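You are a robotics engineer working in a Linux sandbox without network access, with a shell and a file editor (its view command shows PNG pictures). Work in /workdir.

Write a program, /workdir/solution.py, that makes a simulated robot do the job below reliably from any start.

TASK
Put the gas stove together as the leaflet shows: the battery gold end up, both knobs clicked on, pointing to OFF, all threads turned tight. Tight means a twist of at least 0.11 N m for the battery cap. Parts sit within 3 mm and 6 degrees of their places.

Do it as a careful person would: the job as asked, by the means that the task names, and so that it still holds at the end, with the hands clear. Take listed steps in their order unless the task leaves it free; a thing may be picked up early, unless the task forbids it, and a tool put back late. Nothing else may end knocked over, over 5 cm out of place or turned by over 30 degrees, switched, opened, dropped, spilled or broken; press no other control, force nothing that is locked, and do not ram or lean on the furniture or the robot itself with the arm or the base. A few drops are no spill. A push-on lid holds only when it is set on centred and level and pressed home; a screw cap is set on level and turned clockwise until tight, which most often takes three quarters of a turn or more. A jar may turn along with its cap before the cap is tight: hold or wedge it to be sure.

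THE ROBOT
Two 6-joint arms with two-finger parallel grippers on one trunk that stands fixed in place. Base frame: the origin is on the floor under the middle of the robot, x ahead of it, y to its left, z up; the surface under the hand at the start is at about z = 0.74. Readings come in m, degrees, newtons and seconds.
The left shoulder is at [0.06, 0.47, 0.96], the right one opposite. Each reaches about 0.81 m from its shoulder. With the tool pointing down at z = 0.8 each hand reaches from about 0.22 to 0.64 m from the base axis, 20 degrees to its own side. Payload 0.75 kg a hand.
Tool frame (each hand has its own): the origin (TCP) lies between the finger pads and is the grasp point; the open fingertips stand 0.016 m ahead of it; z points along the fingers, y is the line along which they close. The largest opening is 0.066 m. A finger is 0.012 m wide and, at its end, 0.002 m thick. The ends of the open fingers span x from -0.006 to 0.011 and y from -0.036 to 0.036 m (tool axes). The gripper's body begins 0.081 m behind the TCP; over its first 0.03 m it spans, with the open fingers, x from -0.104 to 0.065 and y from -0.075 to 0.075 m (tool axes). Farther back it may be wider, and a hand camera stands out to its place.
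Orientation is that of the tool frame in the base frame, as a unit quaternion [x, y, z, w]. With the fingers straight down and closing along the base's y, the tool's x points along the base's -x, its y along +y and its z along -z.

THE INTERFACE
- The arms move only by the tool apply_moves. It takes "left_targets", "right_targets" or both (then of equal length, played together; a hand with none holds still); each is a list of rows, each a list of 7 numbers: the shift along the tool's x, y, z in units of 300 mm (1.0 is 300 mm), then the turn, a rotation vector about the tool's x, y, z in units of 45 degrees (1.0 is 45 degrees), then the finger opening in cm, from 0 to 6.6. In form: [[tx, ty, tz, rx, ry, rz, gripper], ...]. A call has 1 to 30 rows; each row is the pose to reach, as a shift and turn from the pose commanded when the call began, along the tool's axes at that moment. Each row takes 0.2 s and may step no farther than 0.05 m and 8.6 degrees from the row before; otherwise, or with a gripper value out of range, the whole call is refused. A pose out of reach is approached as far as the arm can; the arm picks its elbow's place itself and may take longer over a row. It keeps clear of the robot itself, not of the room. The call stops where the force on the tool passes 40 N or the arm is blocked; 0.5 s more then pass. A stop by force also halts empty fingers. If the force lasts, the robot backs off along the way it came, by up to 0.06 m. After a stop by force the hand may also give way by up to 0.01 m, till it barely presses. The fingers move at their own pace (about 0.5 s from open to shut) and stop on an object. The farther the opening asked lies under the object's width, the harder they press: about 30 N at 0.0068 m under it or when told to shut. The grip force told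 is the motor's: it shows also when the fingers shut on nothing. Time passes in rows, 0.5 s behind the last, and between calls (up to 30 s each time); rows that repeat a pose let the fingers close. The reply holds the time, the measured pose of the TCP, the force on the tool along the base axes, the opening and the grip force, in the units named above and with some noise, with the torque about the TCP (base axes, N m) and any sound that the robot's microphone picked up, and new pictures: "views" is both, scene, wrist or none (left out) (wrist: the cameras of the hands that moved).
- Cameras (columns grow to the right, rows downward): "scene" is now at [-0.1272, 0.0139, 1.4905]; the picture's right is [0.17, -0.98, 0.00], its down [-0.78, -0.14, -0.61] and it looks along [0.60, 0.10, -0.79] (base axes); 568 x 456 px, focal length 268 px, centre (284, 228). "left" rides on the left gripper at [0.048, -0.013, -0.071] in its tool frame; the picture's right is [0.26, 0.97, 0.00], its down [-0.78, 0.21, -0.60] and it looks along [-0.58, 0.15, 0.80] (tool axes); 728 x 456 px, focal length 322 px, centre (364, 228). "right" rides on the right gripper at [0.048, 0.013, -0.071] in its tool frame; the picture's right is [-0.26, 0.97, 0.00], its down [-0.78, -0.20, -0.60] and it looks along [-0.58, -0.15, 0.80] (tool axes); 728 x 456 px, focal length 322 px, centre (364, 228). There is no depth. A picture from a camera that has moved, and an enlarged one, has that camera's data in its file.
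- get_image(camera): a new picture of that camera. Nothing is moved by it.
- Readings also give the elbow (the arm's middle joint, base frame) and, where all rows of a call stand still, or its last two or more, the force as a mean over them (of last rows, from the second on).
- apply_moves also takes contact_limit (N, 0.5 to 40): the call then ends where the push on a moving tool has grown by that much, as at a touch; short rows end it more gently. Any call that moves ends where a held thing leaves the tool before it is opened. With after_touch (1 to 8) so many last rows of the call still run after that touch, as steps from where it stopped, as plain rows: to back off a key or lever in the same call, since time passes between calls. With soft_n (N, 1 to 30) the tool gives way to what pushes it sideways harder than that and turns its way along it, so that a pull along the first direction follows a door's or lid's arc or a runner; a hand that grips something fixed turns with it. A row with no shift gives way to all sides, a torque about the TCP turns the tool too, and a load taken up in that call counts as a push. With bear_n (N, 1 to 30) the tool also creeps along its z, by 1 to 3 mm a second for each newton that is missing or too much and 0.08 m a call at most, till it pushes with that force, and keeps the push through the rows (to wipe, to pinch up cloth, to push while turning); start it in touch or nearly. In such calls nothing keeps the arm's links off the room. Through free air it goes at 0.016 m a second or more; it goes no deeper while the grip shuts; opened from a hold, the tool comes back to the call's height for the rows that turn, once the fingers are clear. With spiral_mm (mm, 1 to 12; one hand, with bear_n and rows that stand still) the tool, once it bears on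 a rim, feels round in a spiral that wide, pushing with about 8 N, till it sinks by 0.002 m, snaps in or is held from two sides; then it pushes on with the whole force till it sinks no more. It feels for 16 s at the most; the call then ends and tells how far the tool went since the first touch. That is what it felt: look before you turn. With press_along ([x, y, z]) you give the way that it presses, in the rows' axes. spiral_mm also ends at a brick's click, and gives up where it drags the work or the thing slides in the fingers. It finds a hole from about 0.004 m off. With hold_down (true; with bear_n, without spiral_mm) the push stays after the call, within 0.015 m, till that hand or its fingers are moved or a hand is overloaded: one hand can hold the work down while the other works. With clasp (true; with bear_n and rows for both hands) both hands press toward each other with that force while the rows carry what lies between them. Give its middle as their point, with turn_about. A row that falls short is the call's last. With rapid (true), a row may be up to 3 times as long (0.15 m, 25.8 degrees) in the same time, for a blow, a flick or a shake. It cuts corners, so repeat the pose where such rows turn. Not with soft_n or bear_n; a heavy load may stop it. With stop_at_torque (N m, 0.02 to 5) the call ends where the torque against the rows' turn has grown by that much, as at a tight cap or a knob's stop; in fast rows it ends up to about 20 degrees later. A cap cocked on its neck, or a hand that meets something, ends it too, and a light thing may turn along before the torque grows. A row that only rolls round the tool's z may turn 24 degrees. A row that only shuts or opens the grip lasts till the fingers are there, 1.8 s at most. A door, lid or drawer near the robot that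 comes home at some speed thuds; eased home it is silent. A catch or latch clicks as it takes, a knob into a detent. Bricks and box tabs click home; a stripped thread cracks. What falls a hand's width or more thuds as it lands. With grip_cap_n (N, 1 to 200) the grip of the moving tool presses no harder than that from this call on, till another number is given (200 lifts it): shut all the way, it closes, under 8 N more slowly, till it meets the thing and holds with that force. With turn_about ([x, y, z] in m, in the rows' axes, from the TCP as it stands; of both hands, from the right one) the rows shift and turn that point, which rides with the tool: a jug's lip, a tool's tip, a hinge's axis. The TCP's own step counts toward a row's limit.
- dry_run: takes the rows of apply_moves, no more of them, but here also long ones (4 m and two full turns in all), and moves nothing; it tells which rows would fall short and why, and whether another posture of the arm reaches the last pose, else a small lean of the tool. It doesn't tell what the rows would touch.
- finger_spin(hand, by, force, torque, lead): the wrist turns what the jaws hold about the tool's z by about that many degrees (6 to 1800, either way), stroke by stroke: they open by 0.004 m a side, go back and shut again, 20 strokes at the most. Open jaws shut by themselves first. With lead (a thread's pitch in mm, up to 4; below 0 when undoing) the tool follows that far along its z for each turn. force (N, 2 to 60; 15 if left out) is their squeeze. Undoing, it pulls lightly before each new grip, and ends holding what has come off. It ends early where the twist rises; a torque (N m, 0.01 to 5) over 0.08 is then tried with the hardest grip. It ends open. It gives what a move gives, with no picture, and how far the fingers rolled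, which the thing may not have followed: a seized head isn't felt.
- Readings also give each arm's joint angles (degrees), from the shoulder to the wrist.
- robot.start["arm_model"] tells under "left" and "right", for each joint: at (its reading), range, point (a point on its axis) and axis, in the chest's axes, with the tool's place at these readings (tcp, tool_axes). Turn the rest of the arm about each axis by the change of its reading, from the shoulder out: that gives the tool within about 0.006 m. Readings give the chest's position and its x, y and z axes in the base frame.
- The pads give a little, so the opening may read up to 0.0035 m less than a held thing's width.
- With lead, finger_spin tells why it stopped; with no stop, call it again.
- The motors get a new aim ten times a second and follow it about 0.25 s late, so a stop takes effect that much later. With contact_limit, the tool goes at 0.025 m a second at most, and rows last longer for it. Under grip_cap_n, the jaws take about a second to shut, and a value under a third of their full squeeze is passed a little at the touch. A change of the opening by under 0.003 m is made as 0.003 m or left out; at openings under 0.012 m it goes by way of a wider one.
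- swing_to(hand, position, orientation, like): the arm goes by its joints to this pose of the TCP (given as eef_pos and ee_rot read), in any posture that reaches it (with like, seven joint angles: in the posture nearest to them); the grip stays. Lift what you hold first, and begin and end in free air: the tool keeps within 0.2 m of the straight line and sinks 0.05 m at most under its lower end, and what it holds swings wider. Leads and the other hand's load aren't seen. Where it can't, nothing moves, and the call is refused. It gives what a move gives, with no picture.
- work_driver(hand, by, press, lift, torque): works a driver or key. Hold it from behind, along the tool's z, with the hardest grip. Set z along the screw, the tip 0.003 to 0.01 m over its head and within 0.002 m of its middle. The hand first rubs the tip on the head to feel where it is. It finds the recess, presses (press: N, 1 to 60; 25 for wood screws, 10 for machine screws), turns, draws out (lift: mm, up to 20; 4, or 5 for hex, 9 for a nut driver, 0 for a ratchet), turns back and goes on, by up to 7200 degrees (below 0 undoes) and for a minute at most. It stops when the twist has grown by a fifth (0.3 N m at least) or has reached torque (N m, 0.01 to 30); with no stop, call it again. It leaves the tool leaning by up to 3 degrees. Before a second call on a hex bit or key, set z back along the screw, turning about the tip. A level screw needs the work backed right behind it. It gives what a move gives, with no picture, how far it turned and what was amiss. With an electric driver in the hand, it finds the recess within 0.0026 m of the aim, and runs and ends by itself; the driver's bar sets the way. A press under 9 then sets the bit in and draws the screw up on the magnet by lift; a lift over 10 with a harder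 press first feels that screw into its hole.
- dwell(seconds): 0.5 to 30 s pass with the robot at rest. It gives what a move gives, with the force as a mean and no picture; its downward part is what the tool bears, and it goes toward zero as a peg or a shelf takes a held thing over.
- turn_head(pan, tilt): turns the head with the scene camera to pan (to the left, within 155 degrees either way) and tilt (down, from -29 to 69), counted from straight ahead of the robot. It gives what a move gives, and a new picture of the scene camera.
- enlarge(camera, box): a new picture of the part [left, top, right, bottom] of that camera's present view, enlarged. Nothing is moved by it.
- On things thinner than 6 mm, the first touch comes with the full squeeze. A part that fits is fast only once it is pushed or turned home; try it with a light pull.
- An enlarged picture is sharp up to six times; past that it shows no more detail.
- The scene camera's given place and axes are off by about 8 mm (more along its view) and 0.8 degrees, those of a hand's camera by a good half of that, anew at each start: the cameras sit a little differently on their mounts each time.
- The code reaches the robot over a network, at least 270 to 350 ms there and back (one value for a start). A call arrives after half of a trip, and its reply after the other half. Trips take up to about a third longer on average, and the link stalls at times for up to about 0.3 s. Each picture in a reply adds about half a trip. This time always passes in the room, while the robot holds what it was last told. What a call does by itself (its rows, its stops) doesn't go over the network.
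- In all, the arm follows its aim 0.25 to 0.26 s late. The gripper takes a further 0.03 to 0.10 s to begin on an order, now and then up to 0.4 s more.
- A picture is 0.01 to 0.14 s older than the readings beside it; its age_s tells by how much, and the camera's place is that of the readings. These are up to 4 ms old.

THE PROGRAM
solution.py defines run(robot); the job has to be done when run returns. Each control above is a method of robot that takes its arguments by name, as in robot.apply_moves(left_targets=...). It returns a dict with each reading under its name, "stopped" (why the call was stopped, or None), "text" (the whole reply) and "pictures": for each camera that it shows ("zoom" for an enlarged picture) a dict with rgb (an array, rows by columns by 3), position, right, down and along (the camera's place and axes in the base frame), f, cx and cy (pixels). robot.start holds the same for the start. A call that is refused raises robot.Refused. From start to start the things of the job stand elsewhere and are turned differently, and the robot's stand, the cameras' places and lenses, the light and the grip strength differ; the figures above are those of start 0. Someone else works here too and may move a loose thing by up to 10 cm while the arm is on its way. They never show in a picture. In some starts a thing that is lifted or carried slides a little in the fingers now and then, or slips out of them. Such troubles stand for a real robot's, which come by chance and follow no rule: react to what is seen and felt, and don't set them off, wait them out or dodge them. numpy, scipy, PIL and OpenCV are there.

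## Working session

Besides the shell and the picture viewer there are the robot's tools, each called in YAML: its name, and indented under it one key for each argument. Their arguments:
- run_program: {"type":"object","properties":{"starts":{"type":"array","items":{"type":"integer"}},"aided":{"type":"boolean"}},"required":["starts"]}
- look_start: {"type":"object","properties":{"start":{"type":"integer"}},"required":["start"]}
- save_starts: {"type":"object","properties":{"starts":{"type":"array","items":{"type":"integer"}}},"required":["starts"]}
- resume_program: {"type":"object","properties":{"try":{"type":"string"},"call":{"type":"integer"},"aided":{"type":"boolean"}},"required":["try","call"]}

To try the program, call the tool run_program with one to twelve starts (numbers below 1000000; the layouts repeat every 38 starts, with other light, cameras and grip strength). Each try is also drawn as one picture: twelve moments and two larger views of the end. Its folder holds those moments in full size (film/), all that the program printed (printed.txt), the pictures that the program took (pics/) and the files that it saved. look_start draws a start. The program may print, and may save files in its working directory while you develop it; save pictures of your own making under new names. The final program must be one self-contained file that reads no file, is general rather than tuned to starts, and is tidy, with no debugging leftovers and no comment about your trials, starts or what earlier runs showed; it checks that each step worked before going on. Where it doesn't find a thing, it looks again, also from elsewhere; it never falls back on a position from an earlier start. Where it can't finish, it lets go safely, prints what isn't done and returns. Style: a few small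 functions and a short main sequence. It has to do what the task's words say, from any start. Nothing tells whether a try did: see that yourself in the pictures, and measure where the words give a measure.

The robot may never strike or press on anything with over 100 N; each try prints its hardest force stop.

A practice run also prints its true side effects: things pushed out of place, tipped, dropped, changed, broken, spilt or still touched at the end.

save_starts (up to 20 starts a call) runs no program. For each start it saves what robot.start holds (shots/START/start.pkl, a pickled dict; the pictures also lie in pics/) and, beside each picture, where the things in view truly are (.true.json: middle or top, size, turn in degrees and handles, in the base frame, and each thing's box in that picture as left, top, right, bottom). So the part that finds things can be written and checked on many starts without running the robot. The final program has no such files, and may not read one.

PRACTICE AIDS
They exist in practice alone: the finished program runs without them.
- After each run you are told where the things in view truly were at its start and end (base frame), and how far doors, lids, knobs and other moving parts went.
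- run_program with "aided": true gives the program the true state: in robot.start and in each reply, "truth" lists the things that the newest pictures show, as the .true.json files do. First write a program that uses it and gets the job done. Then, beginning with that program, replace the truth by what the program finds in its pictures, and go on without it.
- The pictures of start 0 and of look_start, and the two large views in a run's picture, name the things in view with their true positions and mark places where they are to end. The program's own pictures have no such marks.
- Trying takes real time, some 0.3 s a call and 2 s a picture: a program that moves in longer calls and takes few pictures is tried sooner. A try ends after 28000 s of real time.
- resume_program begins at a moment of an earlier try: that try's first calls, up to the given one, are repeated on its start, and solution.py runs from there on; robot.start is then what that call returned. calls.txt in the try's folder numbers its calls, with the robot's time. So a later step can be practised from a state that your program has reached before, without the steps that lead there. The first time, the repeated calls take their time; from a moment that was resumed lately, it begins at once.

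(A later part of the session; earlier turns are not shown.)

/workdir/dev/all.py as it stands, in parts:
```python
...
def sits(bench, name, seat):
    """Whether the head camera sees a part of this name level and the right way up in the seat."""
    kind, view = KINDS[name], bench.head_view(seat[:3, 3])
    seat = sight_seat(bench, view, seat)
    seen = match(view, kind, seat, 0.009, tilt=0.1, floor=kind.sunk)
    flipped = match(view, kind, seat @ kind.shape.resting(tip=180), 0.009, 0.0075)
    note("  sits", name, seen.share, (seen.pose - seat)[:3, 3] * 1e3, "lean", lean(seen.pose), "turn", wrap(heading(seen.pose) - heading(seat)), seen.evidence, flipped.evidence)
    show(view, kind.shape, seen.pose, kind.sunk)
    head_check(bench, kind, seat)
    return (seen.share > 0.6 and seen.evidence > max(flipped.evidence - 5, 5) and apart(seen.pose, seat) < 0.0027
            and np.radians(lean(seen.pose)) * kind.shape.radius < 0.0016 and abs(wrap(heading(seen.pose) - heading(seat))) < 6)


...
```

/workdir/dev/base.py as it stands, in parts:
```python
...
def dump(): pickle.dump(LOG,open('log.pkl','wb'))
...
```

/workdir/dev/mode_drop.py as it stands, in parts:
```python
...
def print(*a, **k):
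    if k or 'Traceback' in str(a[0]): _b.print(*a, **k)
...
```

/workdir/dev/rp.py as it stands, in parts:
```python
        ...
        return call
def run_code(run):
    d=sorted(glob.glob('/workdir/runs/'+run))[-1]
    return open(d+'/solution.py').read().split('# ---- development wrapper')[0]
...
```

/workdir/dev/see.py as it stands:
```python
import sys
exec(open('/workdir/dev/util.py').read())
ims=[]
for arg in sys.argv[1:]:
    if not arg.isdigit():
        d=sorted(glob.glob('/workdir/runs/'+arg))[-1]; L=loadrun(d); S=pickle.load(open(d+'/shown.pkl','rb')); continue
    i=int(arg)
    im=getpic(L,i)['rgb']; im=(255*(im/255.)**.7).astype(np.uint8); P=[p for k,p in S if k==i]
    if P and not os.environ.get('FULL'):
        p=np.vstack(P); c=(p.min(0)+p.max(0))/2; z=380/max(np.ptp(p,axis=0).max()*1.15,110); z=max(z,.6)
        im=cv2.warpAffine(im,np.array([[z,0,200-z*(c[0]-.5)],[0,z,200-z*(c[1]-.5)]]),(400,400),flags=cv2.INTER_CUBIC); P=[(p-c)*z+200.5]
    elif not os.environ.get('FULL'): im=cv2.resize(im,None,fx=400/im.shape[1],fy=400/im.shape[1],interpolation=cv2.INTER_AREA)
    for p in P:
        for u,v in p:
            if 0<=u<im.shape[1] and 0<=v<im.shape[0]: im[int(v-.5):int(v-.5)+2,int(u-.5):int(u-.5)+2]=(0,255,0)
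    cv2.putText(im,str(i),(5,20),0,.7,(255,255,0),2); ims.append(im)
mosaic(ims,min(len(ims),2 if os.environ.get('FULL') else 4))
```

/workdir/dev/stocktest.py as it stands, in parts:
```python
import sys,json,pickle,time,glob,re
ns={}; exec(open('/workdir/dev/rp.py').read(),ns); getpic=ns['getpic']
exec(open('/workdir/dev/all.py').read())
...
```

run_program:
  starts: [152,146,145,139,130,132,148,120]

```text
start 152: the program ran to its end; ended at 1171 s after 694 calls; force stops 0; side effects: none; picture: runs/024_start152/film.png
truly, at the start (base frame, m): drip ring middle [0.429, -0.276, 0.748], turned 104.0 degrees; large burner base middle [0.228, -0.258, 0.752], turned 91.0 degrees; large flame ring middle [0.506, -0.423, 0.749], turned -97.0 degrees; large burner cap middle [0.299, -0.308, 0.748], turned 85.0 degrees; pan support middle [0.663, -0.337, 0.772], turned -168.0 degrees; drip ring middle [0.492, 0.488, 0.748], turned -159.0 degrees; small burner base middle [0.252, 0.454, 0.752], turned 163.0 degrees; small flame ring middle [0.306, 0.579, 0.749], turned -170.0 degrees; small burner cap middle [0.352, 0.404, 0.748], turned -57.0 degrees; pan support middle [0.735, 0.396, 0.772], turned -114.0 degrees; igniter battery middle [0.264, 0.379, 0.765], turned 71.0 degrees; stove knob middle [0.291, 0.193, 0.754], turned -68.0 degrees; stove knob middle [0.256, 0.079, 0.754], turned 26.0 degrees; battery cap middle [0.253, -0.047, 0.752], turned 34.0 degrees; gas stove middle [0.465, 0.089, 0.785], turned -90.0 degrees
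truly, at the end (base frame, m): drip ring middle [0.491, -0.036, 0.818], turned 155.0 degrees; large burner base middle [0.49, 0.234, 0.826], turned -113.0 degrees; large flame ring middle [0.491, 0.234, 0.84], turned -98.0 degrees; large burner cap middle [0.491, 0.234, 0.85], turned 81.0 degrees; pan support middle [0.49, -0.035, 0.835], turned -179.0 degrees; drip ring middle [0.491, 0.235, 0.818], turned -126.0 degrees; small burner base middle [0.49, -0.036, 0.826], turned -136.0 degrees; small flame ring middle [0.49, -0.036, 0.84], turned 58.0 degrees; small burner cap middle [0.491, -0.035, 0.85], turned -32.0 degrees; pan support middle [0.491, 0.233, 0.835], turned 180.0 degrees; stove knob middle [0.365, 0.161, 0.824], turned -91.0 degrees; stove knob middle [0.365, 0.039, 0.824], turned -90.0 degrees; battery cap middle [0.535, 0.1, 0.822], turned 90.0 degrees
drip ring: the fingers did not close on it
large flame ring: stopped in row 5 (left hand): the held thing left the tool; the commanded pose is now the measured one
The stove is put together.

start 146: the program ran to its end; ended at 1025 s after 610 calls; force stops 0; side effects: none; picture: runs/024_start146/film.png
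truly, at the start (base frame, m): drip ring middle [0.439, -0.421, 0.748], turned -95.0 degrees; large burner base middle [0.289, -0.334, 0.752], turned 138.0 degrees; large flame ring middle [0.35, -0.557, 0.749], turned -10.0 degrees; large burner cap middle [0.31, -0.436, 0.748], turned -24.0 degrees; pan support middle [0.649, -0.486, 0.772], turned -66.0 degrees; drip ring middle [0.485, 0.32, 0.748], turned -87.0 degrees; small burner base middle [0.333, 0.252, 0.752], turned -46.0 degrees; small flame ring middle [0.29, 0.117, 0.749], turned 96.0 degrees; small burner cap middle [0.343, -0.008, 0.748], turned 144.0 degrees; pan support middle [0.77, 0.372, 0.772], turned 86.0 degrees; igniter battery middle [0.282, 0.032, 0.765], turned 164.0 degrees; stove knob middle [0.329, -0.104, 0.754], turned -151.0 degrees; stove knob middle [0.273, -0.037, 0.754], turned -69.0 degrees; battery cap middle [0.33, -0.24, 0.752], turned -112.0 degrees; gas stove middle [0.515, -0.061, 0.785], turned -90.0 degrees
truly, at the end (base frame, m): drip ring middle [0.539, -0.186, 0.818], turned -61.0 degrees; large burner base middle [0.539, 0.085, 0.826], turned 83.0 degrees; large flame ring middle [0.539, 0.084, 0.84], turned 134.0 degrees; large burner cap middle [0.539, 0.084, 0.85], turned -56.0 degrees; pan support middle [0.541, -0.187, 0.835], turned 0.0 degrees; drip ring middle [0.541, 0.084, 0.818], turned -136.0 degrees; small burner base middle [0.541, -0.185, 0.826], turned -77.0 degrees; small flame ring middle [0.541, -0.185, 0.84], turned 59.0 degrees; small burner cap middle [0.541, -0.185, 0.85], turned 176.0 degrees; pan support middle [0.541, 0.084, 0.835], turned 90.0 degrees; stove knob middle [0.415, -0.111, 0.824], turned -91.0 degrees; stove knob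 middle [0.415, 0.011, 0.824], turned -91.0 degrees; battery cap middle [0.585, -0.05, 0.822], turned -53.0 degrees
The stove is put together.

start 145: the program ran to its end; ended at 962 s after 563 calls; force stops 0; side effects: none; picture: runs/024_start145/film.png
truly, at the start (base frame, m): drip ring middle [0.525, -0.285, 0.748], turned 0.0 degrees; large burner base middle [0.243, -0.215, 0.752], turned -158.0 degrees; large flame ring middle [0.266, -0.321, 0.749], turned -106.0 degrees; large burner cap middle [0.278, -0.098, 0.748], turned -108.0 degrees; pan support middle [0.725, -0.352, 0.772], turned -106.0 degrees; drip ring middle [0.422, 0.445, 0.748], turned -101.0 degrees; small burner base middle [0.321, 0.62, 0.752], turned -111.0 degrees; small flame ring middle [0.272, 0.49, 0.749], turned -57.0 degrees; small burner cap middle [0.226, 0.351, 0.748], turned 145.0 degrees; pan support middle [0.659, 0.566, 0.772], turned 168.0 degrees; igniter battery middle [0.265, 0.231, 0.765], turned 104.0 degrees; stove knob middle [0.29, 0.059, 0.754], turned -32.0 degrees; stove knob middle [0.25, 0.165, 0.754], turned 8.0 degrees; battery cap middle [0.266, -0.004, 0.752], turned -81.0 degrees; gas stove middle [0.465, 0.089, 0.785], turned -90.0 degrees
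truly, at the end (base frame, m): drip ring middle [0.491, -0.034, 0.818], turned 54.0 degrees; large burner base middle [0.49, 0.235, 0.826], turned 111.0 degrees; large flame ring middle [0.49, 0.235, 0.84], turned -127.0 degrees; large burner cap middle [0.489, 0.235, 0.85], turned -112.0 degrees; pan support middle [0.491, -0.036, 0.835], turned -90.0 degrees; drip ring middle [0.491, 0.235, 0.818], turned -66.0 degrees; small burner base middle [0.49, -0.034, 0.826], turned 110.0 degrees; small flame ring middle [0.489, -0.035, 0.84], turned 174.0 degrees; small burner cap middle [0.49, -0.034, 0.85], turned -140.0 degrees; pan support middle [0.491, 0.235, 0.835], turned 89.0 degrees; stove knob middle [0.365, 0.039, 0.824], turned -91.0 degrees; stove knob middle [0.365, 0.161, 0.824], turned -92.0 degrees; battery cap middle [0.535, 0.1, 0.822], turned -68.0 degrees
The stove is put together.

start 139: the program ran to its end; ended at 1145 s after 682 calls; force stops 0; side effects: none; picture: runs/024_start139/film.png
truly, at the start (base frame, m): drip ring middle [0.465, -0.422, 0.748], turned -94.0 degrees; large burner base middle [0.461, -0.548, 0.752], turned -122.0 degrees; large flame ring middle [0.315, -0.527, 0.749], turned -175.0 degrees; large burner cap middle [0.277, -0.277, 0.748], turned 126.0 degrees; pan support middle [0.719, -0.478, 0.772], turned -127.0 degrees; drip ring middle [0.434, 0.318, 0.748], turned -118.0 degrees; small burner base middle [0.264, 0.174, 0.752], turned -125.0 degrees; small flame ring middle [0.404, 0.516, 0.749], turned 170.0 degrees; small burner cap middle [0.301, 0.289, 0.748], turned -96.0 degrees; pan support middle [0.659, 0.428, 0.772], turned 64.0 degrees; igniter battery middle [0.301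, 0.062, 0.765], turned 26.0 degrees; stove knob middle [0.333, -0.385, 0.754], turned -30.0 degrees; stove knob middle [0.305, 0.005, 0.754], turned -78.0 degrees; battery cap middle [0.312, -0.107, 0.752], turned -54.0 degrees; gas stove middle [0.515, -0.061, 0.785], turned -90.0 degrees
truly, at the end (base frame, m): drip ring middle [0.541, -0.184, 0.818], turned -54.0 degrees; large burner base middle [0.54, 0.085, 0.826], turned -123.0 degrees; large flame ring middle [0.539, 0.085, 0.84], turned -64.0 degrees; large burner cap middle [0.539, 0.085, 0.85], turned 136.0 degrees; pan support middle [0.54, -0.185, 0.835], turned -89.0 degrees; drip ring middle [0.541, 0.084, 0.818], turned -164.0 degrees; small burner base middle [0.54, -0.186, 0.826], turned -165.0 degrees; small flame ring middle [0.539, -0.186, 0.84], turned 85.0 degrees; small burner cap middle [0.54, -0.185, 0.85], turned 179.0 degrees; pan support middle [0.541, 0.085, 0.835], turned -1.0 degrees; stove knob middle [0.415, -0.111, 0.824], turned -89.0 degrees; stove knob middle [0.415, 0.011, 0.824], turned -92.0 degrees; battery cap middle [0.585, -0.05, 0.822], turned -25.0 degrees
large burner cap: it does not go in
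The stove is put together.

start 130: the program ran to its end; ended at 1228 s after 721 calls; force stops 0; side effects: none; picture: runs/024_start130/film.png
truly, at the start (base frame, m): drip ring middle [0.467, -0.37, 0.748], turned -76.0 degrees; large burner base middle [0.316, -0.309, 0.752], turned -89.0 degrees; large flame ring middle [0.306, -0.417, 0.749], turned 126.0 degrees; large burner cap middle [0.295, -0.229, 0.748], turned -91.0 degrees; pan support middle [0.685, -0.432, 0.772], turned -97.0 degrees; drip ring middle [0.431, 0.492, 0.748], turned -25.0 degrees; small burner base middle [0.298, 0.32, 0.752], turned 83.0 degrees; small flame ring middle [0.29, 0.479, 0.749], turned -152.0 degrees; small burner cap middle [0.434, 0.351, 0.748], turned -165.0 degrees; pan support middle [0.639, 0.368, 0.772], turned -86.0 degrees; igniter battery middle [0.274, 0.07, 0.765], turned -3.0 degrees; stove knob middle [0.292, -0.095, 0.754], turned -169.0 degrees; stove knob middle [0.508, 0.343, 0.754], turned -38.0 degrees; battery cap middle [0.309, 0.157, 0.752], turned -170.0 degrees; gas stove middle [0.515, -0.011, 0.785], turned -90.0 degrees
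truly, at the end (base frame, m): drip ring middle [0.54, -0.136, 0.818], turned -27.0 degrees; large burner base middle [0.54, 0.135, 0.826], turned -75.0 degrees; large flame ring middle [0.539, 0.135, 0.84], turned -167.0 degrees; large burner cap middle [0.539, 0.135, 0.85], turned -80.0 degrees; pan support middle [0.541, -0.135, 0.835], turned -90.0 degrees; drip ring middle [0.541, 0.136, 0.818], turned -95.0 degrees; small burner base middle [0.54, -0.134, 0.826], turned 71.0 degrees; small flame ring middle [0.541, -0.134, 0.84], turned 163.0 degrees; small burner cap middle [0.54, -0.135, 0.85], turned 155.0 degrees; pan support middle [0.541, 0.135, 0.835], turned -90.0 degrees; stove knob middle [0.415, -0.061, 0.824], turned -91.0 degrees; stove knob middle [0.415, 0.061, 0.824], turned -90.0 degrees; battery cap middle [0.585, 0.0, 0.822], turned 162.0 degrees
battery: it is no longer as it was seen
The stove is put together.

start 132: the program ran to its end; ended at 1041 s after 589 calls; force stops 0; side effects: none; picture: runs/024_start132/film.png
truly, at the start (base frame, m): drip ring middle [0.427, -0.388, 0.748], turned -92.0 degrees; large burner base middle [0.269, -0.303, 0.752], turned -118.0 degrees; large flame ring middle [0.363, -0.522, 0.749], turned -65.0 degrees; large burner cap middle [0.248, -0.208, 0.748], turned -94.0 degrees; pan support middle [0.724, -0.36, 0.772], turned 92.0 degrees; drip ring middle [0.456, 0.356, 0.748], turned -18.0 degrees; small burner base middle [0.258, 0.315, 0.752], turned 52.0 degrees; small flame ring middle [0.297, 0.513, 0.749], turned 147.0 degrees; small burner cap middle [0.251, 0.225, 0.748], turned 8.0 degrees; pan support middle [0.663, 0.424, 0.772], turned -10.0 degrees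; igniter battery middle [0.248, 0.38, 0.765], turned 168.0 degrees; stove knob middle [0.262, -0.061, 0.754], turned -115.0 degrees; stove knob middle [0.253, 0.152, 0.754], turned 140.0 degrees; battery cap middle [0.265, -0.147, 0.752], turned -90.0 degrees; gas stove middle [0.465, -0.011, 0.785], turned -90.0 degrees
truly, at the end (base frame, m): drip ring middle [0.49, -0.134, 0.818], turned -68.0 degrees; large burner base middle [0.49, 0.134, 0.826], turned 180.0 degrees; large flame ring middle [0.491, 0.134, 0.84], turned 81.0 degrees; large burner cap middle [0.491, 0.133, 0.85], turned -163.0 degrees; pan support middle [0.491, -0.133, 0.835], turned 90.0 degrees; drip ring middle [0.489, 0.135, 0.818], turned -26.0 degrees; small burner base middle [0.49, -0.134, 0.826], turned 111.0 degrees; small flame ring middle [0.491, -0.135, 0.84], turned -31.0 degrees; small burner cap middle [0.49, -0.135, 0.85], turned 92.0 degrees; pan support middle [0.49, 0.134, 0.835], turned -90.0 degrees; stove knob middle [0.365, -0.061, 0.824], turned -88.0 degrees; stove knob middle [0.365, 0.061, 0.824], turned -91.0 degrees; battery cap middle [0.535, 0.0, 0.822], turned -139.0 degrees
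The stove is put together.

start 148: the program ran to its end; ended at 2080 s after 1183 calls; force stops 0; side effects: none; picture: runs/024_start148/film.png
truly, at the start (base frame, m): drip ring middle [0.401, -0.388, 0.748], turned -90.0 degrees; large burner base middle [0.281, -0.299, 0.752], turned -96.0 degrees; large flame ring middle [0.364, -0.521, 0.749], turned 119.0 degrees; large burner cap middle [0.254, -0.225, 0.748], turned -13.0 degrees; pan support middle [0.603, -0.389, 0.772], turned -78.0 degrees; drip ring middle [0.428, 0.385, 0.748], turned -82.0 degrees; small burner base middle [0.387, 0.528, 0.752], turned 14.0 degrees; small flame ring middle [0.254, 0.384, 0.749], turned 27.0 degrees; small burner cap middle [0.251, 0.276, 0.748], turned -53.0 degrees; pan support middle [0.61, 0.505, 0.772], turned 2.0 degrees; igniter battery middle [0.251, -0.129, 0.765], turned 75.0 degrees; stove knob middle [0.241, -0.051, 0.754], turned -8.0 degrees; stove knob middle [0.247, 0.15, 0.754], turned -22.0 degrees; battery cap middle [0.268, 0.03, 0.752], turned 108.0 degrees; gas stove middle [0.465, -0.011, 0.785], turned -90.0 degrees
truly, at the end (base frame, m): drip ring middle [0.49, -0.134, 0.818], turned -69.0 degrees; large burner base middle [0.491, 0.135, 0.826], turned -139.0 degrees; large flame ring middle [0.492, 0.134, 0.84], turned -98.0 degrees; large burner cap middle [0.491, 0.134, 0.85], turned -95.0 degrees; pan support middle [0.491, -0.135, 0.835], turned 0.0 degrees; drip ring middle [0.491, 0.134, 0.818], turned -108.0 degrees; small burner base middle [0.491, -0.135, 0.826], turned -114.0 degrees; small flame ring middle [0.492, -0.135, 0.84], turned 94.0 degrees; small burner cap middle [0.488, -0.135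, 0.857], turned 127.0 degrees; pan support middle [0.491, 0.133, 0.835], turned -90.0 degrees; stove knob middle [0.365, -0.061, 0.824], turned -89.0 degrees; stove knob middle [0.365, 0.061, 0.824], turned -91.0 degrees; battery cap middle [0.535, 0.0, 0.822], turned 7.0 degrees
battery: stopped in row 5 (left hand): the held thing left the tool; the commanded pose is now the measured one
small base: it does not go in
small burner cap: stopped in row 5 (left hand): the held thing left the tool; the commanded pose is now the measured one
small burner cap: it does not sit right
small burner cap: it does not sit right
small burner cap: it does not sit right
small burner cap: it does not sit right
small burner cap: it does not sit right
small burner cap: it does not sit right
small burner cap: it does not sit right
small burner cap: it does not sit right
small burner cap: it does not sit right
The stove is put together.

start 120: the program ran to its end; ended at 1443 s after 827 calls; force stops 0; side effects: none; picture: runs/024_start120/film.png
truly, at the start (base frame, m): drip ring middle [0.485, -0.479, 0.748], turned -79.0 degrees; large burner base middle [0.375, -0.332, 0.752], turned 83.0 degrees; large flame ring middle [0.341, -0.51, 0.749], turned 176.0 degrees; large burner cap middle [0.468, -0.314, 0.748], turned 96.0 degrees; pan support middle [0.723, -0.428, 0.772], turned 4.0 degrees; drip ring middle [0.46, 0.479, 0.748], turned 1.0 degrees; small burner base middle [0.593, 0.31, 0.752], turned -10.0 degrees; small flame ring middle [0.602, 0.502, 0.749], turned 160.0 degrees; small burner cap middle [0.396, 0.344, 0.748], turned 179.0 degrees; pan support middle [0.771, 0.444, 0.772], turned -81.0 degrees; igniter battery middle [0.389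, 0.154, 0.765], turned -57.0 degrees; stove knob middle [0.371, 0.01, 0.754], turned 176.0 degrees; stove knob middle [0.325, -0.083, 0.754], turned 159.0 degrees; battery cap middle [0.378, -0.217, 0.752], turned 94.0 degrees; gas stove middle [0.565, -0.011, 0.785], turned -90.0 degrees
truly, at the end (base frame, m): drip ring middle [0.591, -0.135, 0.818], turned -11.0 degrees; large burner base middle [0.59, 0.135, 0.826], turned -176.0 degrees; large flame ring middle [0.591, 0.136, 0.84], turned -37.0 degrees; large burner cap middle [0.591, 0.136, 0.85], turned 95.0 degrees; pan support middle [0.592, -0.133, 0.835], turned 90.0 degrees; drip ring middle [0.589, 0.136, 0.818], turned -77.0 degrees; small burner base middle [0.59, -0.136, 0.826], turned 16.0 degrees; small flame ring middle [0.59, -0.137, 0.84], turned 91.0 degrees; small burner cap middle [0.59, -0.136, 0.85], turned 86.0 degrees; pan support middle [0.591, 0.134, 0.835], turned -90.0 degrees; stove knob middle [0.465, 0.061, 0.824], turned -89.0 degrees; stove knob middle [0.465, -0.061, 0.824], turned -90.0 degrees; battery cap middle [0.635, 0.0, 0.822], turned 76.0 degrees
small base: stopped in row 5 (left hand): the held thing left the tool; the commanded pose is now the measured one
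small burner cap: stopped in row 9 (right hand): the held thing left the tool; the commanded pose is now the measured one
small burner cap: stopped in row 20 (right hand): the held thing left the tool; the commanded pose is now the measured one
small burner cap: it does not sit right
The stove is put together.
```

```bash
cd /workdir; export OMP_NUM_THREADS=1; awk '/plan small burner cap/{f=1} /plan pan/{f=0} f' runs/024_start148/notes.txt | grep -E "plan|sits|  at |held|  down|centred|leads|inspect" | sed 's/array//g; s/  */ /g; s/small burner cap/sbc/' | cut -c1-140 | awk 'NR<=30 || NR>62'
```

```text
[603] plan sbc left relay 4.5 (0, 0, 0) 10 [247.6 276.1 740. ] 0 [371.98 -0.05 810. ] 0
[606] inspect sbc 0.87 [1.29 0.88 1.33] turn [ 0. -0.05 0. ]
[615] STOPPED stopped in row 5 (left hand): the held thing left the tool; the commanded pose is now the measured one
[615] TROUBLE sbc stopped in row 5 (left hand): the held thing left the tool; the commanded pose is now the measured one
[623] leads [(([189.38, 281.41, 784.62]), 36, 0.7, 4)]
[627] at [209.97 298.16 744.14] 5.14
[627] plan sbc left relay 6.9 (0, 0, 0) 20 [210.31 297.53 736.18] 5 [371.98 -0.05 810. ] 0
[631] inspect sbc 0.93 [0.64 1.08 0.06] turn [-4.46 -0.33 -0. ]
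[643] held 0.86 [-0.64 -0.23 -0.45] [-0.24 0.88 -0. ]
[650] plan sbc right direct 0.3 (0, 0, 0) 10 [371.98 -0.05 810. ] 0 [ 487. -135.04 842. ] 0
[653] inspect sbc 0.97 [ 2.59 -0.27 -3.84] turn [0.01 0.01 0. ]
[662] held 0.94 [-0.72 -0.28 -0.14] [ 0.13 1.58 -0. ]
[669] down [1.38 0.76 3.13] [0.6 0.7 1.6]
[672] centred [ 0.31 -1.07 5.94] [-0.6 0.6 -0.5]
[678] sits sbc 0.99 [ 5.63 3.31 -0.01] lean 1.67 turn -0.0 12.36 22.92
[685] leads [(([ 515.84, -137.05, 829.17]), 164, 0.74, 16)]
[689] at [ 489.89 -131.77 852.66] 0.0
[691] sits sbc 0.99 [ 5.64 3.31 -0.01] lean 1.7 turn -0.0 12.9 24.25
[691] plan sbc right direct 0.5 (0, 0, 0) 20 [ 489.89 -131.77 844.66] 0 [ 487. -135.04 842. ] 0
[693] inspect sbc 0.9 [-0.31 0.14 0.23] turn [ 0.01 -0.01 -0. ]
[702] held 0.45 [-0.53 -0.38 -0.61] [-0.13 1.41 0. ]
[709] down [2.06 0.84 2.7 ] [0.6 0.2 6.6]
[712] centred [-0.39 0.75 3.9 ] [ 6.2 3.3 -1.5]
[718] sits sbc 0.95 [ 2.07 0.58 -0.01] lean 1.28 turn -0.0001 6.95 21.46
[725] leads [(([ 494.13, -135.47, 846.25]), 161, 0.83, 17)]
[729] at [ 485.92 -134.33 852.15] 0.0
[731] sits sbc 0.91 [2.22 0.61 0. ] lean 0.94 turn -0.0 7.74 24.98
[731] plan sbc right direct 0.6 (0, 0, 0) 0 [ 485.92 -134.33 844.15] 0 [ 487. -135.04 842. ] 0
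[733] inspect sbc 0.77 [0. 0.06 0.86] turn [-0. -0.01 -0. ]
[742] held 1.0 [-0.42 -0.1 -0.4 ] [0.27 1.54 0. ]
[919] leads [(([ 503.15, -137.87, 841.28]), 175, 0.98, 27)]
[923] at [ 488.23 -135.13 852.95] 0.0
[925] sits sbc 0.96 [3.99 0.12 0.02] lean 2.2 turn 0.0 7.55 20.33
[925] plan sbc right direct 1.9 (0, 0, 0) 38 [ 488.23 -135.13 844.95] 0 [ 487. -135.04 842. ] 0
[927] inspect sbc 0.74 [ 0.27 0.09 -0.65] turn [0. 0.04 0. ]
[936] held 0.38 [ 1.02 -0.2 -0.37] [ 0.73 -0.99 -0. ]
[943] down [1.62 0.15 2.87] [-2.2 -1.3 6. ]
[946] centred [ 0.31 -0.44 4.87] [ 5.6 4.5 -2. ]
[952] sits sbc 0.97 [ 2.05 -1.22 -0.01] lean 1.36 turn -0.0001 7.86 23.17
[959] leads [(([ 522.19, -143.16, 819.88]), 174, 0.93, 24)]
[963] at [ 486.5 -136.2 852.15] 0.0
[965] sits sbc 0.86 [ 2.01 -1.08 0.01] lean 2.62 turn 0.0 7.76 26.24
[965] plan sbc right direct 2.0 (0, 0, 0) 20 [ 486.5 -136.2 844.15] 0 [ 487. -135.04 842. ] 0
[967] inspect sbc 0.95 [-0.21 0.17 0.05] turn [-0. -0. -0.]
[976] held 0.77 [ 1.25 -0.46 -0.75] [-0.27 -0.99 0. ]
[980] down [1.81 0.8 1.09] [0.5 1.2 6. ]
[983] centred [ 1.16 -0.42 1.3 ] [3. 1.7 3.5]
[989] sits sbc 0.99 [ 3.9 -0.95 -0. ] lean 1.69 turn -0.0001 10.1 21.03
[996] leads [(([ 526.16, -143.02, 818. ]), 174, 0.96, 26)]
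[1000] at [ 488.19 -135.74 853.08] 0.0
[1002] sits sbc 0.96 [ 3.82 -0.68 0.02] lean 2.22 turn 0.0 9.89 20.48
[1002] plan sbc right direct 2.2 (0, 0, 0) 0 [ 488.19 -135.74 845.08] 0 [ 487. -135.04 842. ] 0
[1004] inspect sbc 0.86 [ 0.11 -0.25 -0.45] turn [0.01 0.03 0. ]
[1013] held 0.97 [-0.47 -0.31 0.07] [-0.02 1.7 -0. ]
[1020] down [0.49 0.01 1.74] [-1.6 -1.4 5.9]
[1022] centred [-0.13 0.07 3.49] [-7.8 -5.7 -0.7]
[1028] sits sbc 0.91 [ 2.89 0.35 -0. ] lean 1.1 turn 0.0 6.76 17.61
[1035] leads [(([ 510.52, -139.28, 832.11]), 175, 0.93, 23)]
[1039] at [ 486.73 -135.6 853.6 ] 0.0
[1041] sits sbc 0.82 [2.37 0.48 0.02] lean 2.42 turn 0.0 6.46 20.01
[1041] plan sbc right direct 2.6 (0, 0, 0) -30 [ 486.73 -135.6 845.6 ] 0 [ 487. -135.04 842. ] 0
[1044] inspect sbc 0.93 [0.36 2.2 0.11] turn [ 0.01 -0. 0. ]
[1055] held 0.95 [-0.41 -0.24 -0.85] [ 0.23 -0.06 -0. ]
[1059] down [1.03 0.75 2.68] [-0.6 -1. 4.9]
[1062] centred [-0.55 0.57 2.65] [ 8.7 3. -1.6]
[1068] sits sbc 0.96 [-0.27 -0.34 0.01] lean 1.77 turn -0.0 12.85 14.57
```

```bash
cd /workdir; export OMP_NUM_THREADS=1; sed -n '/^\[62[3-9]\]/p' runs/024_start148/notes.txt | sed 's/array//g; s/  */ /g; s/small burner cap/sbc/' | cut -c1-170; python dev/see.py 024_start148 606 625 627 631 643 653 678 693 733 1044 1055 1068; cat runs/0{19,20,23,24}*/notes.txt | grep "sits" | sed -E 's/.*sits ([a-z ]+) [0-9].* ([-0-9.]+) ([-0-9.]+)$/\1,\2,\3/' | awk -F, '{d=$2-$3; if(d<4) print $1, $2, $3}' | sort | tr '\n' ';'
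```

```text
[623] stove 0.86 [-0.16 -0.05 -0. ] -0.0073
[623] leads [(([189.38, 281.41, 784.62]), 36, 0.7, 4)]
[625] trace sbc [189.38 281.41 784.62] [(([210.09, 298.45, 745.33]), 9, 0.78, 11)]
[627] trace sbc [248.89 276.98 749.33] [(([209.97, 298.16, 744.14]), 5, 1.0, 14)]
[627] at [209.97 298.16 744.14] 5.14
[627] plan sbc left relay 6.9 (0, 0, 0) 20 [210.31 297.53 736.18] 5 [371.98 -0.05 810. ] 0
small burner cap 10.1 21.03;small burner cap 10.96 27.91;small burner cap 11.0 27.49;small burner cap 12.36 22.92;small burner cap 12.85 14.57;small burner cap 12.9 24.25;small burner cap 16.01 12.43;small burner cap 6.46 20.01;small burner cap 6.76 17.61;small burner cap 6.95 21.46;small burner cap 7.55 20.33;small burner cap 7.74 24.98;small burner cap 7.76 26.24;small burner cap 7.86 23.17;small burner cap 8.02 19.66;small burner cap 8.74 27.12;small burner cap 9.22 19.98;small burner cap 9.27 28.73;small burner cap 9.34 21.4;small burner cap 9.89 20.48;
```

View /workdir/pics/a.png

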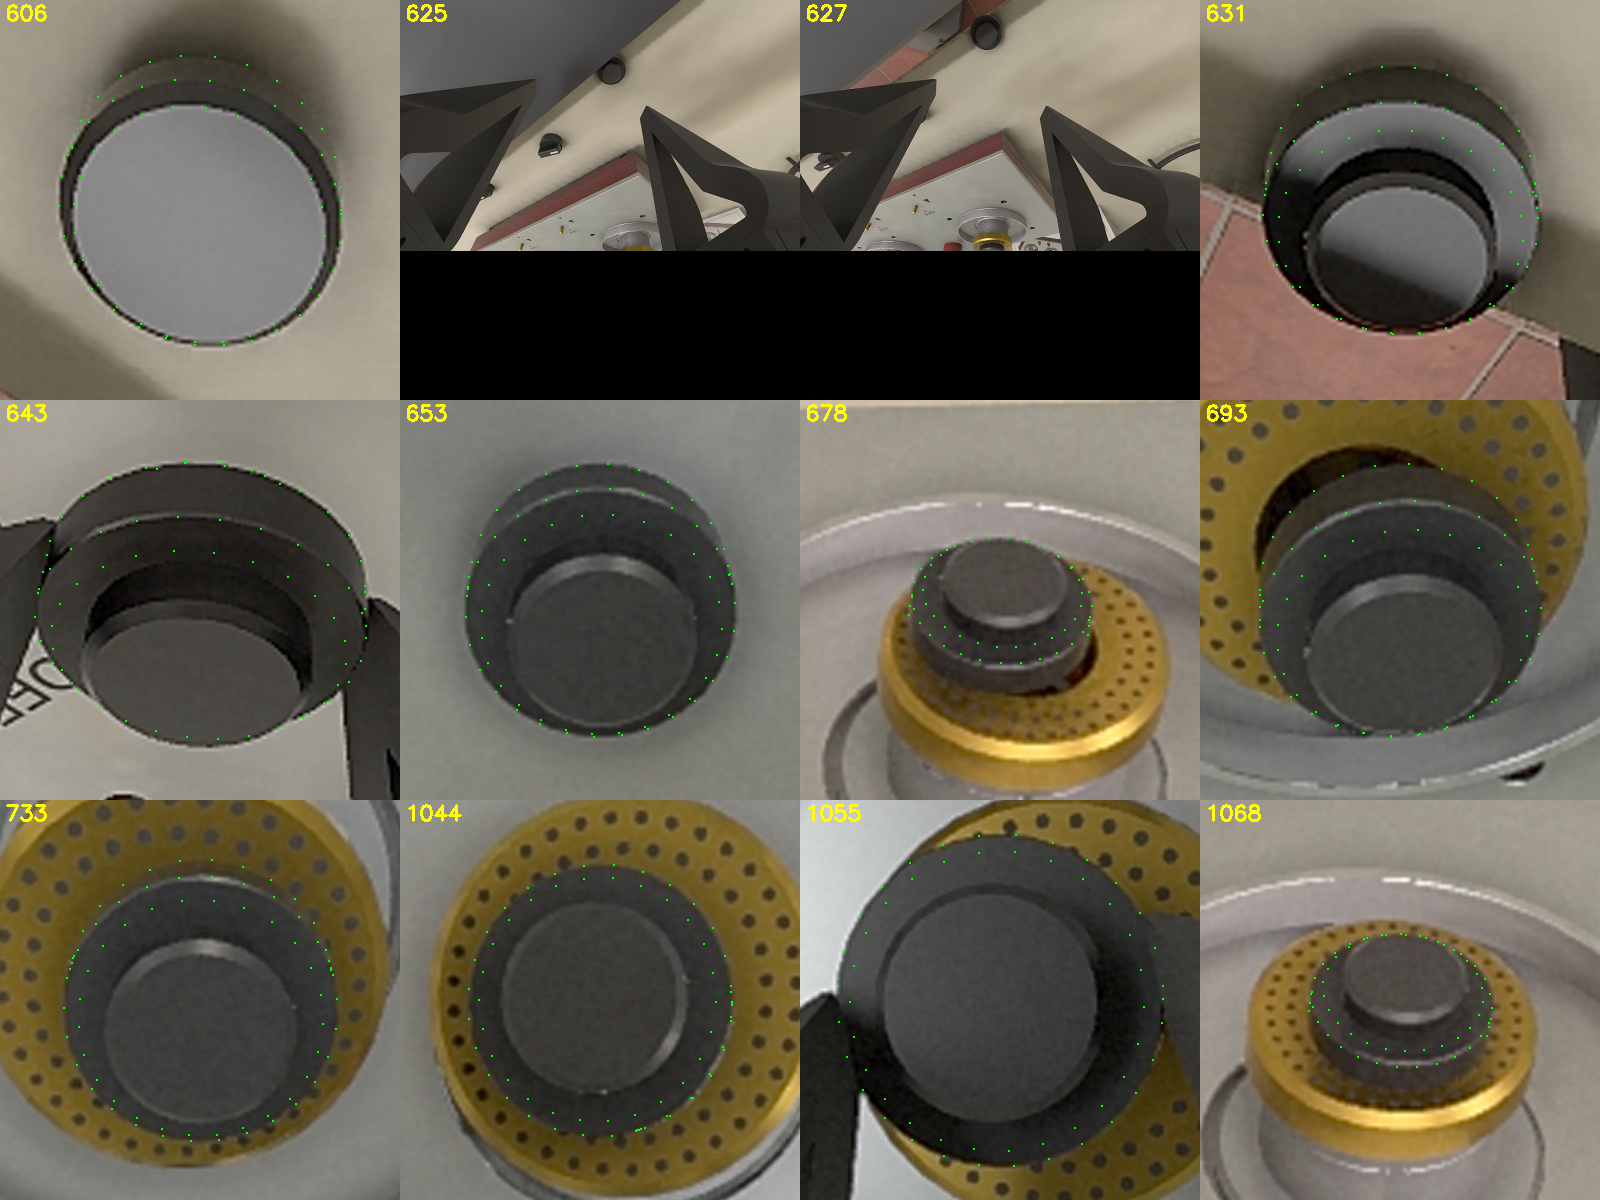

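```bash
cd /workdir; export OMP_NUM_THREADS=1; cat dev/kp.py; cat > dev/inspget.py <<'E'
import sys
ns={}; exec(open('/workdir/dev/rp.py').read(),ns)
import pickle,cv2,io,contextlib
run=sys.argv[1]; L=ns['loadrun'](run); g={}; exec(ns['run_code'](run),g)
R=ns['Replay'](L); out=[]; last=[None]
for n in ('show','keep','head_check','heard'): g[n]=lambda *a:None
def note(*a): last[0]=a
def show(view,shape,pose,floor=None):
    if last[0][0]=='  inspect': out.append(dict(run=run,call=R.i,pose=view.pose,clear=cv2.imencode('.png',view.clear)[1],seen=pose,name=last[0][1],share=last[0][2]))
g['note']=note; g['show']=show
try:
    with contextlib.redirect_stdout(io.StringIO()): g['run'](R)
except Exception as e: print(run,'ended',repr(e)[:80])
pickle.dump(out,open('/workdir/dev/insp_%s.pkl'%run,'wb')); print(run,len(out),end='; ')
E
echo 024_start148 024_start120 024_start152 024_start139 024_start130 024_start132 024_start145 024_start146 | tr ' ' '\n' | timeout 575 xargs -P2 -n1 python dev/inspget.py
```

```text
# kept trace inputs
exec(open('/workdir/dev/all.py').read().replace('def run(','def _run('))
_code=open('/workdir/dev/all.py').read()
exec(open('/workdir/dev/util.py').read()); exec(_code)
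def note(*a): pass
def show(*a): pass
def kept(pat,name=None):
    out=[]
    for d in sorted(glob.glob('/workdir/runs/'+pat)):
        if not os.path.exists(d+'/kept.pkl'): continue
        L=loadrun(d)
        for k in pickle.load(open(d+'/kept.pkl','rb')):
            if name and name not in k['name']: continue
            k['pic']=list(L[k['call']][2]['pictures'].values())[0]; k['run']=d[-11:].split('/')[-1]
            n=k['name']; c=[t for t in L[0][2]['truth'] if t['name']=='gas stove'][0]['centre']
            tr=[t for t in k['truth'] or [] if t['name'].split()[-1]==n.split()[-1] and t['name'].split()[0] in (n.split()[0],'igniter','stove')]
            k['true']=None
            if len(k['spots']):
                for t in tr:
                    if norm(k['spots'][:,:2]-t['centre'][:2],axis=1).min()<0.012: k['true']=t
            out.append(k)
    return out
def kview(k):
    p=dict(k['pic']); p['rgb']=np.ascontiguousarray(cv2.imread(p['file'])[...,::-1]); v=View(p,k['pose']); v.clear=cv2.imdecode(k['clear'],0); return v
def draw(v,shape,T,im=None,col=(0,255,0)):
    im=(255*(v.rgb/255.)**.7).astype('u1') if im is None else im
    if T is not None:
        for u,w in v.pixel(carry(T,shape.outline(carry(inv(T),v.pose[:3,3]))[:,:3])): cv2.circle(im,(int(u),int(w)),1,col,-1)
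    return im
024_start120 25; 024_start148 32; 024_start152 19; 024_start139 19; 024_start130 21; 024_start132 19; 024_start145 16; 024_start146 17; 
```

```bash
cd /workdir && wc -l src/*.py && cat src/3b_search.py
```

```text
  164 src/1_geometry.py
  219 src/2_shapes.py
  214 src/3_pictures.py
   94 src/3b_search.py
  147 src/4_arm.py
  318 src/5_bench.py
  307 src/6_handling.py
 1463 total
# ---------------------------------------------------------------- finding the parts

# share: how much of the outline is seen, from 0 to 1; evidence: how many more of its samples are seen than lacking.
Sighting = namedtuple("Sighting", "pose share evidence")
evidence = attrgetter("evidence")


def painted(view, paint, shape, poses):
    """For each pose the share of a circle on the part, as far as it is in view, that has the part's colour."""
    colour, radius, height = paint
    points = carry_all(poses, np.vstack([circle(0, 0, height, radius, 12)]
                                        + [circle(0, 0, 0, shape.radius + gap, 8) for gap in (0.012, 0.035)])[:, :3])
    tone = view.sample(view.tone, view.pixel(points)) + 0.1
    top, around, shown = tone[:, :12], np.quantile(tone[:, 12:].max(2), 0.8, axis=1, keepdims=True), view.shows(points[:, :12])
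    red, brass = top[..., 0] > 1.38 * top[..., 1], top[..., 1] > 1.35 * top[..., 2]
    plain, level = ~red & ~brass, top.max(2) / around
    fitting = {"red": red, "brass": brass & ~red, "black": plain & (level < 0.75), "grey": plain & (level > 0.62)}[colour]
    return (fitting & shown).sum(1) / np.maximum(shown.sum(1), 3)


def knob_mark(view, T):
    """The knob's pose, turned to where its white line is, and how plainly the line shows."""
    poses = [shift(*offset) @ T @ turn("z", angle) for angle in range(0, 360, 4)
             for offset in grid((-0.0015, 0, 0.0015), (-0.0015, 0, 0.0015), [0])]
    spots = grid((0.0065, 0.0095, 0.0125), (-0.0036, 0, 0.0036), [KNOB.height])
    tone = view.sample(view.tone, view.pixel(carry_all(poses, spots))).min(2).reshape(-1, 3, 3)
    contrast = (np.log(tone[..., 1] + 0.1) - np.log(tone[..., ::2].max(2) + 0.1)).mean(1)
    return poses[contrast.argmax()], contrast.max()


def match(view, kind, T, radius, height=0.0, tilt=0.005, floor=-1.0, turns=(-6, -3, 0, 3, 6)):
    """How the view shows this kind of part near the pose T."""
    span = np.arange(-radius, radius + 1e-6, 0.0015)
    offsets = grid(span, span, np.arange(-height, height + 1e-6, 0.0015))
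    slack = [0.003, 0.003, max(height / 3, 0.0003), tilt, tilt, 0.1 * bool(kind.period)]
    poses = [T @ turn("z", angle) for angle in (turns if kind.period else [0])]
    pose, share = refine(view, lambda eye: kind.shape.outline(eye, floor), poses, offsets, slack)
    if kind.shape in (KNOB, *CAPS) and lean(pose) < 30:
        marked, contrast = knob_mark(view, pose)
        if kind.shape is KNOB and abs(wrap(heading(marked) - heading(pose))) > 10:
            pose, share = refine(view, KNOB.outline, [marked @ turn("z", a) for a in (-4, 0, 4)], offsets[:1] * 0, slack)
        share *= 1.0 if (contrast > 0.25) == (kind.shape is KNOB) else 0.5
    _, _, strength, seen = view.nearest_edges(pose, kind.shape.outline(carry(inv(pose), view.pose[:3, 3]), floor), 1)
    colour = painted(view, kind.paint, kind.shape, [pose])[0] / 0.6
    if kind.shape in (LID, *FLAMES, *CAPS) and norm(pose[:3, 3] - view.pose[:3, 3]) < 0.25:
        wall = kind.paint[0], kind.shape.radius - 0.0005, 0.011      # a glossy top may mirror the light
        colour = max(colour, painted(view, wall, kind.shape, [pose])[0] / 0.5)
    return Sighting(pose, share * min(colour, 1), np.minimum(strength / 0.15, 1).sum() - seen.sum() / 2)


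def ways_to_lie(shape, step):
    """Poses about the shape's middle with its axis in all directions, its rim step apart; the wide rings only lean."""
    angle, middle = 90 / np.ceil(1.4 * max(shape.radius, shape.height / 2) / step), shift(z=shape.height / 2)
    return [middle @ turn("z", azimuth) @ turn("x", tip) @ inv(middle) for tip in np.arange(0, 46 if shape.wide else 181, angle)
            for azimuth in np.linspace(0, 360, int(360 / angle * np.sin(np.radians(tip))) + 1, endpoint=False)]


def search(view, kind, spots, fallen=False):
    """The likeliest sightings of this kind of part among the spots: upright or, if fallen, lying in any way."""
    shape, blur = kind.shape, 0.0015 + 0.0015 * (fallen and kind.shape.wide)
    ways = np.array(ways_to_lie(shape, 4 * blur) if fallen else [np.eye(4)])
    if len(spots) and not fallen:
        poses = np.tile(np.eye(4), (len(spots), 1, 1))
        poses[:, :3, 3] = spots
        spots = spots[np.concatenate([painted(view, kind.paint, shape, some) for some in np.array_split(poses, 1 + len(poses) // 9000)]) > 0.4]
    tiles = np.unique(np.round(spots[:, :2] / (0.08 + 2 * shape.radius * fallen)), axis=0, return_inverse=True)[1].ravel()
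    scores, found = np.zeros((len(ways), len(spots)), np.float32), []
    for tile in np.unique(tiles):
        middle = spots[tiles == tile].mean(0)
        for k, pose in enumerate(shift(*middle) @ ways):
            edges = shape.outline(carry(inv(pose), view.pose[:3, 3]))
            edges = edges[edges[:, 2] < 0.024] if shape is SUPPORT or shape is KNOB and lean(pose) < 100 else edges
            scores[k, tiles == tile] = view.scan(pose, edges[::1 + len(edges) // 70], spots[tiles == tile] - middle, view.blur(pose, blur))
    while len(found) < 8 + 6 * fallen and scores.max(initial=0) > 0.1:
        k, j = np.unravel_index(scores.argmax(), scores.shape)
        found.append(match(view, kind, shift(*spots[j]) @ ways[k], 0.006, 0.0075 * fallen, 0.005 + 0.15 * fallen,
                           turns=np.arange(24) * kind.period / 24))
        alike = norm(ways[:, :3, 2] - ways[k, :3, 2], axis=1) < 6.5 * blur / shape.radius
        scores[np.ix_(alike, norm(spots - spots[j], axis=1) < 0.012 + shape.radius / 2 * (not fallen))] = 0
    return found


def likeliest(kind, found, view, *others):
    """The best of a view's sightings, in a list, after more fitting; other views count too, and so does being upright."""
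    def weighed(seen):
        more = sum(match(other, kind, seen.pose, 0.003, turns=[0]).evidence for other in others)
        return seen._replace(evidence=seen.evidence + more + 3 * (lean(seen.pose) < 3))

    found = [weighed(seen) for seen in found if seen.share > 0.3]
    for _ in range(2):
        found += [weighed(match(view, kind, seen.pose, 0.0045, 0.009, 0.15)) for seen in sorted(found, key=evidence)[-3:]]
    return sorted(found, key=evidence)[-1:]
```

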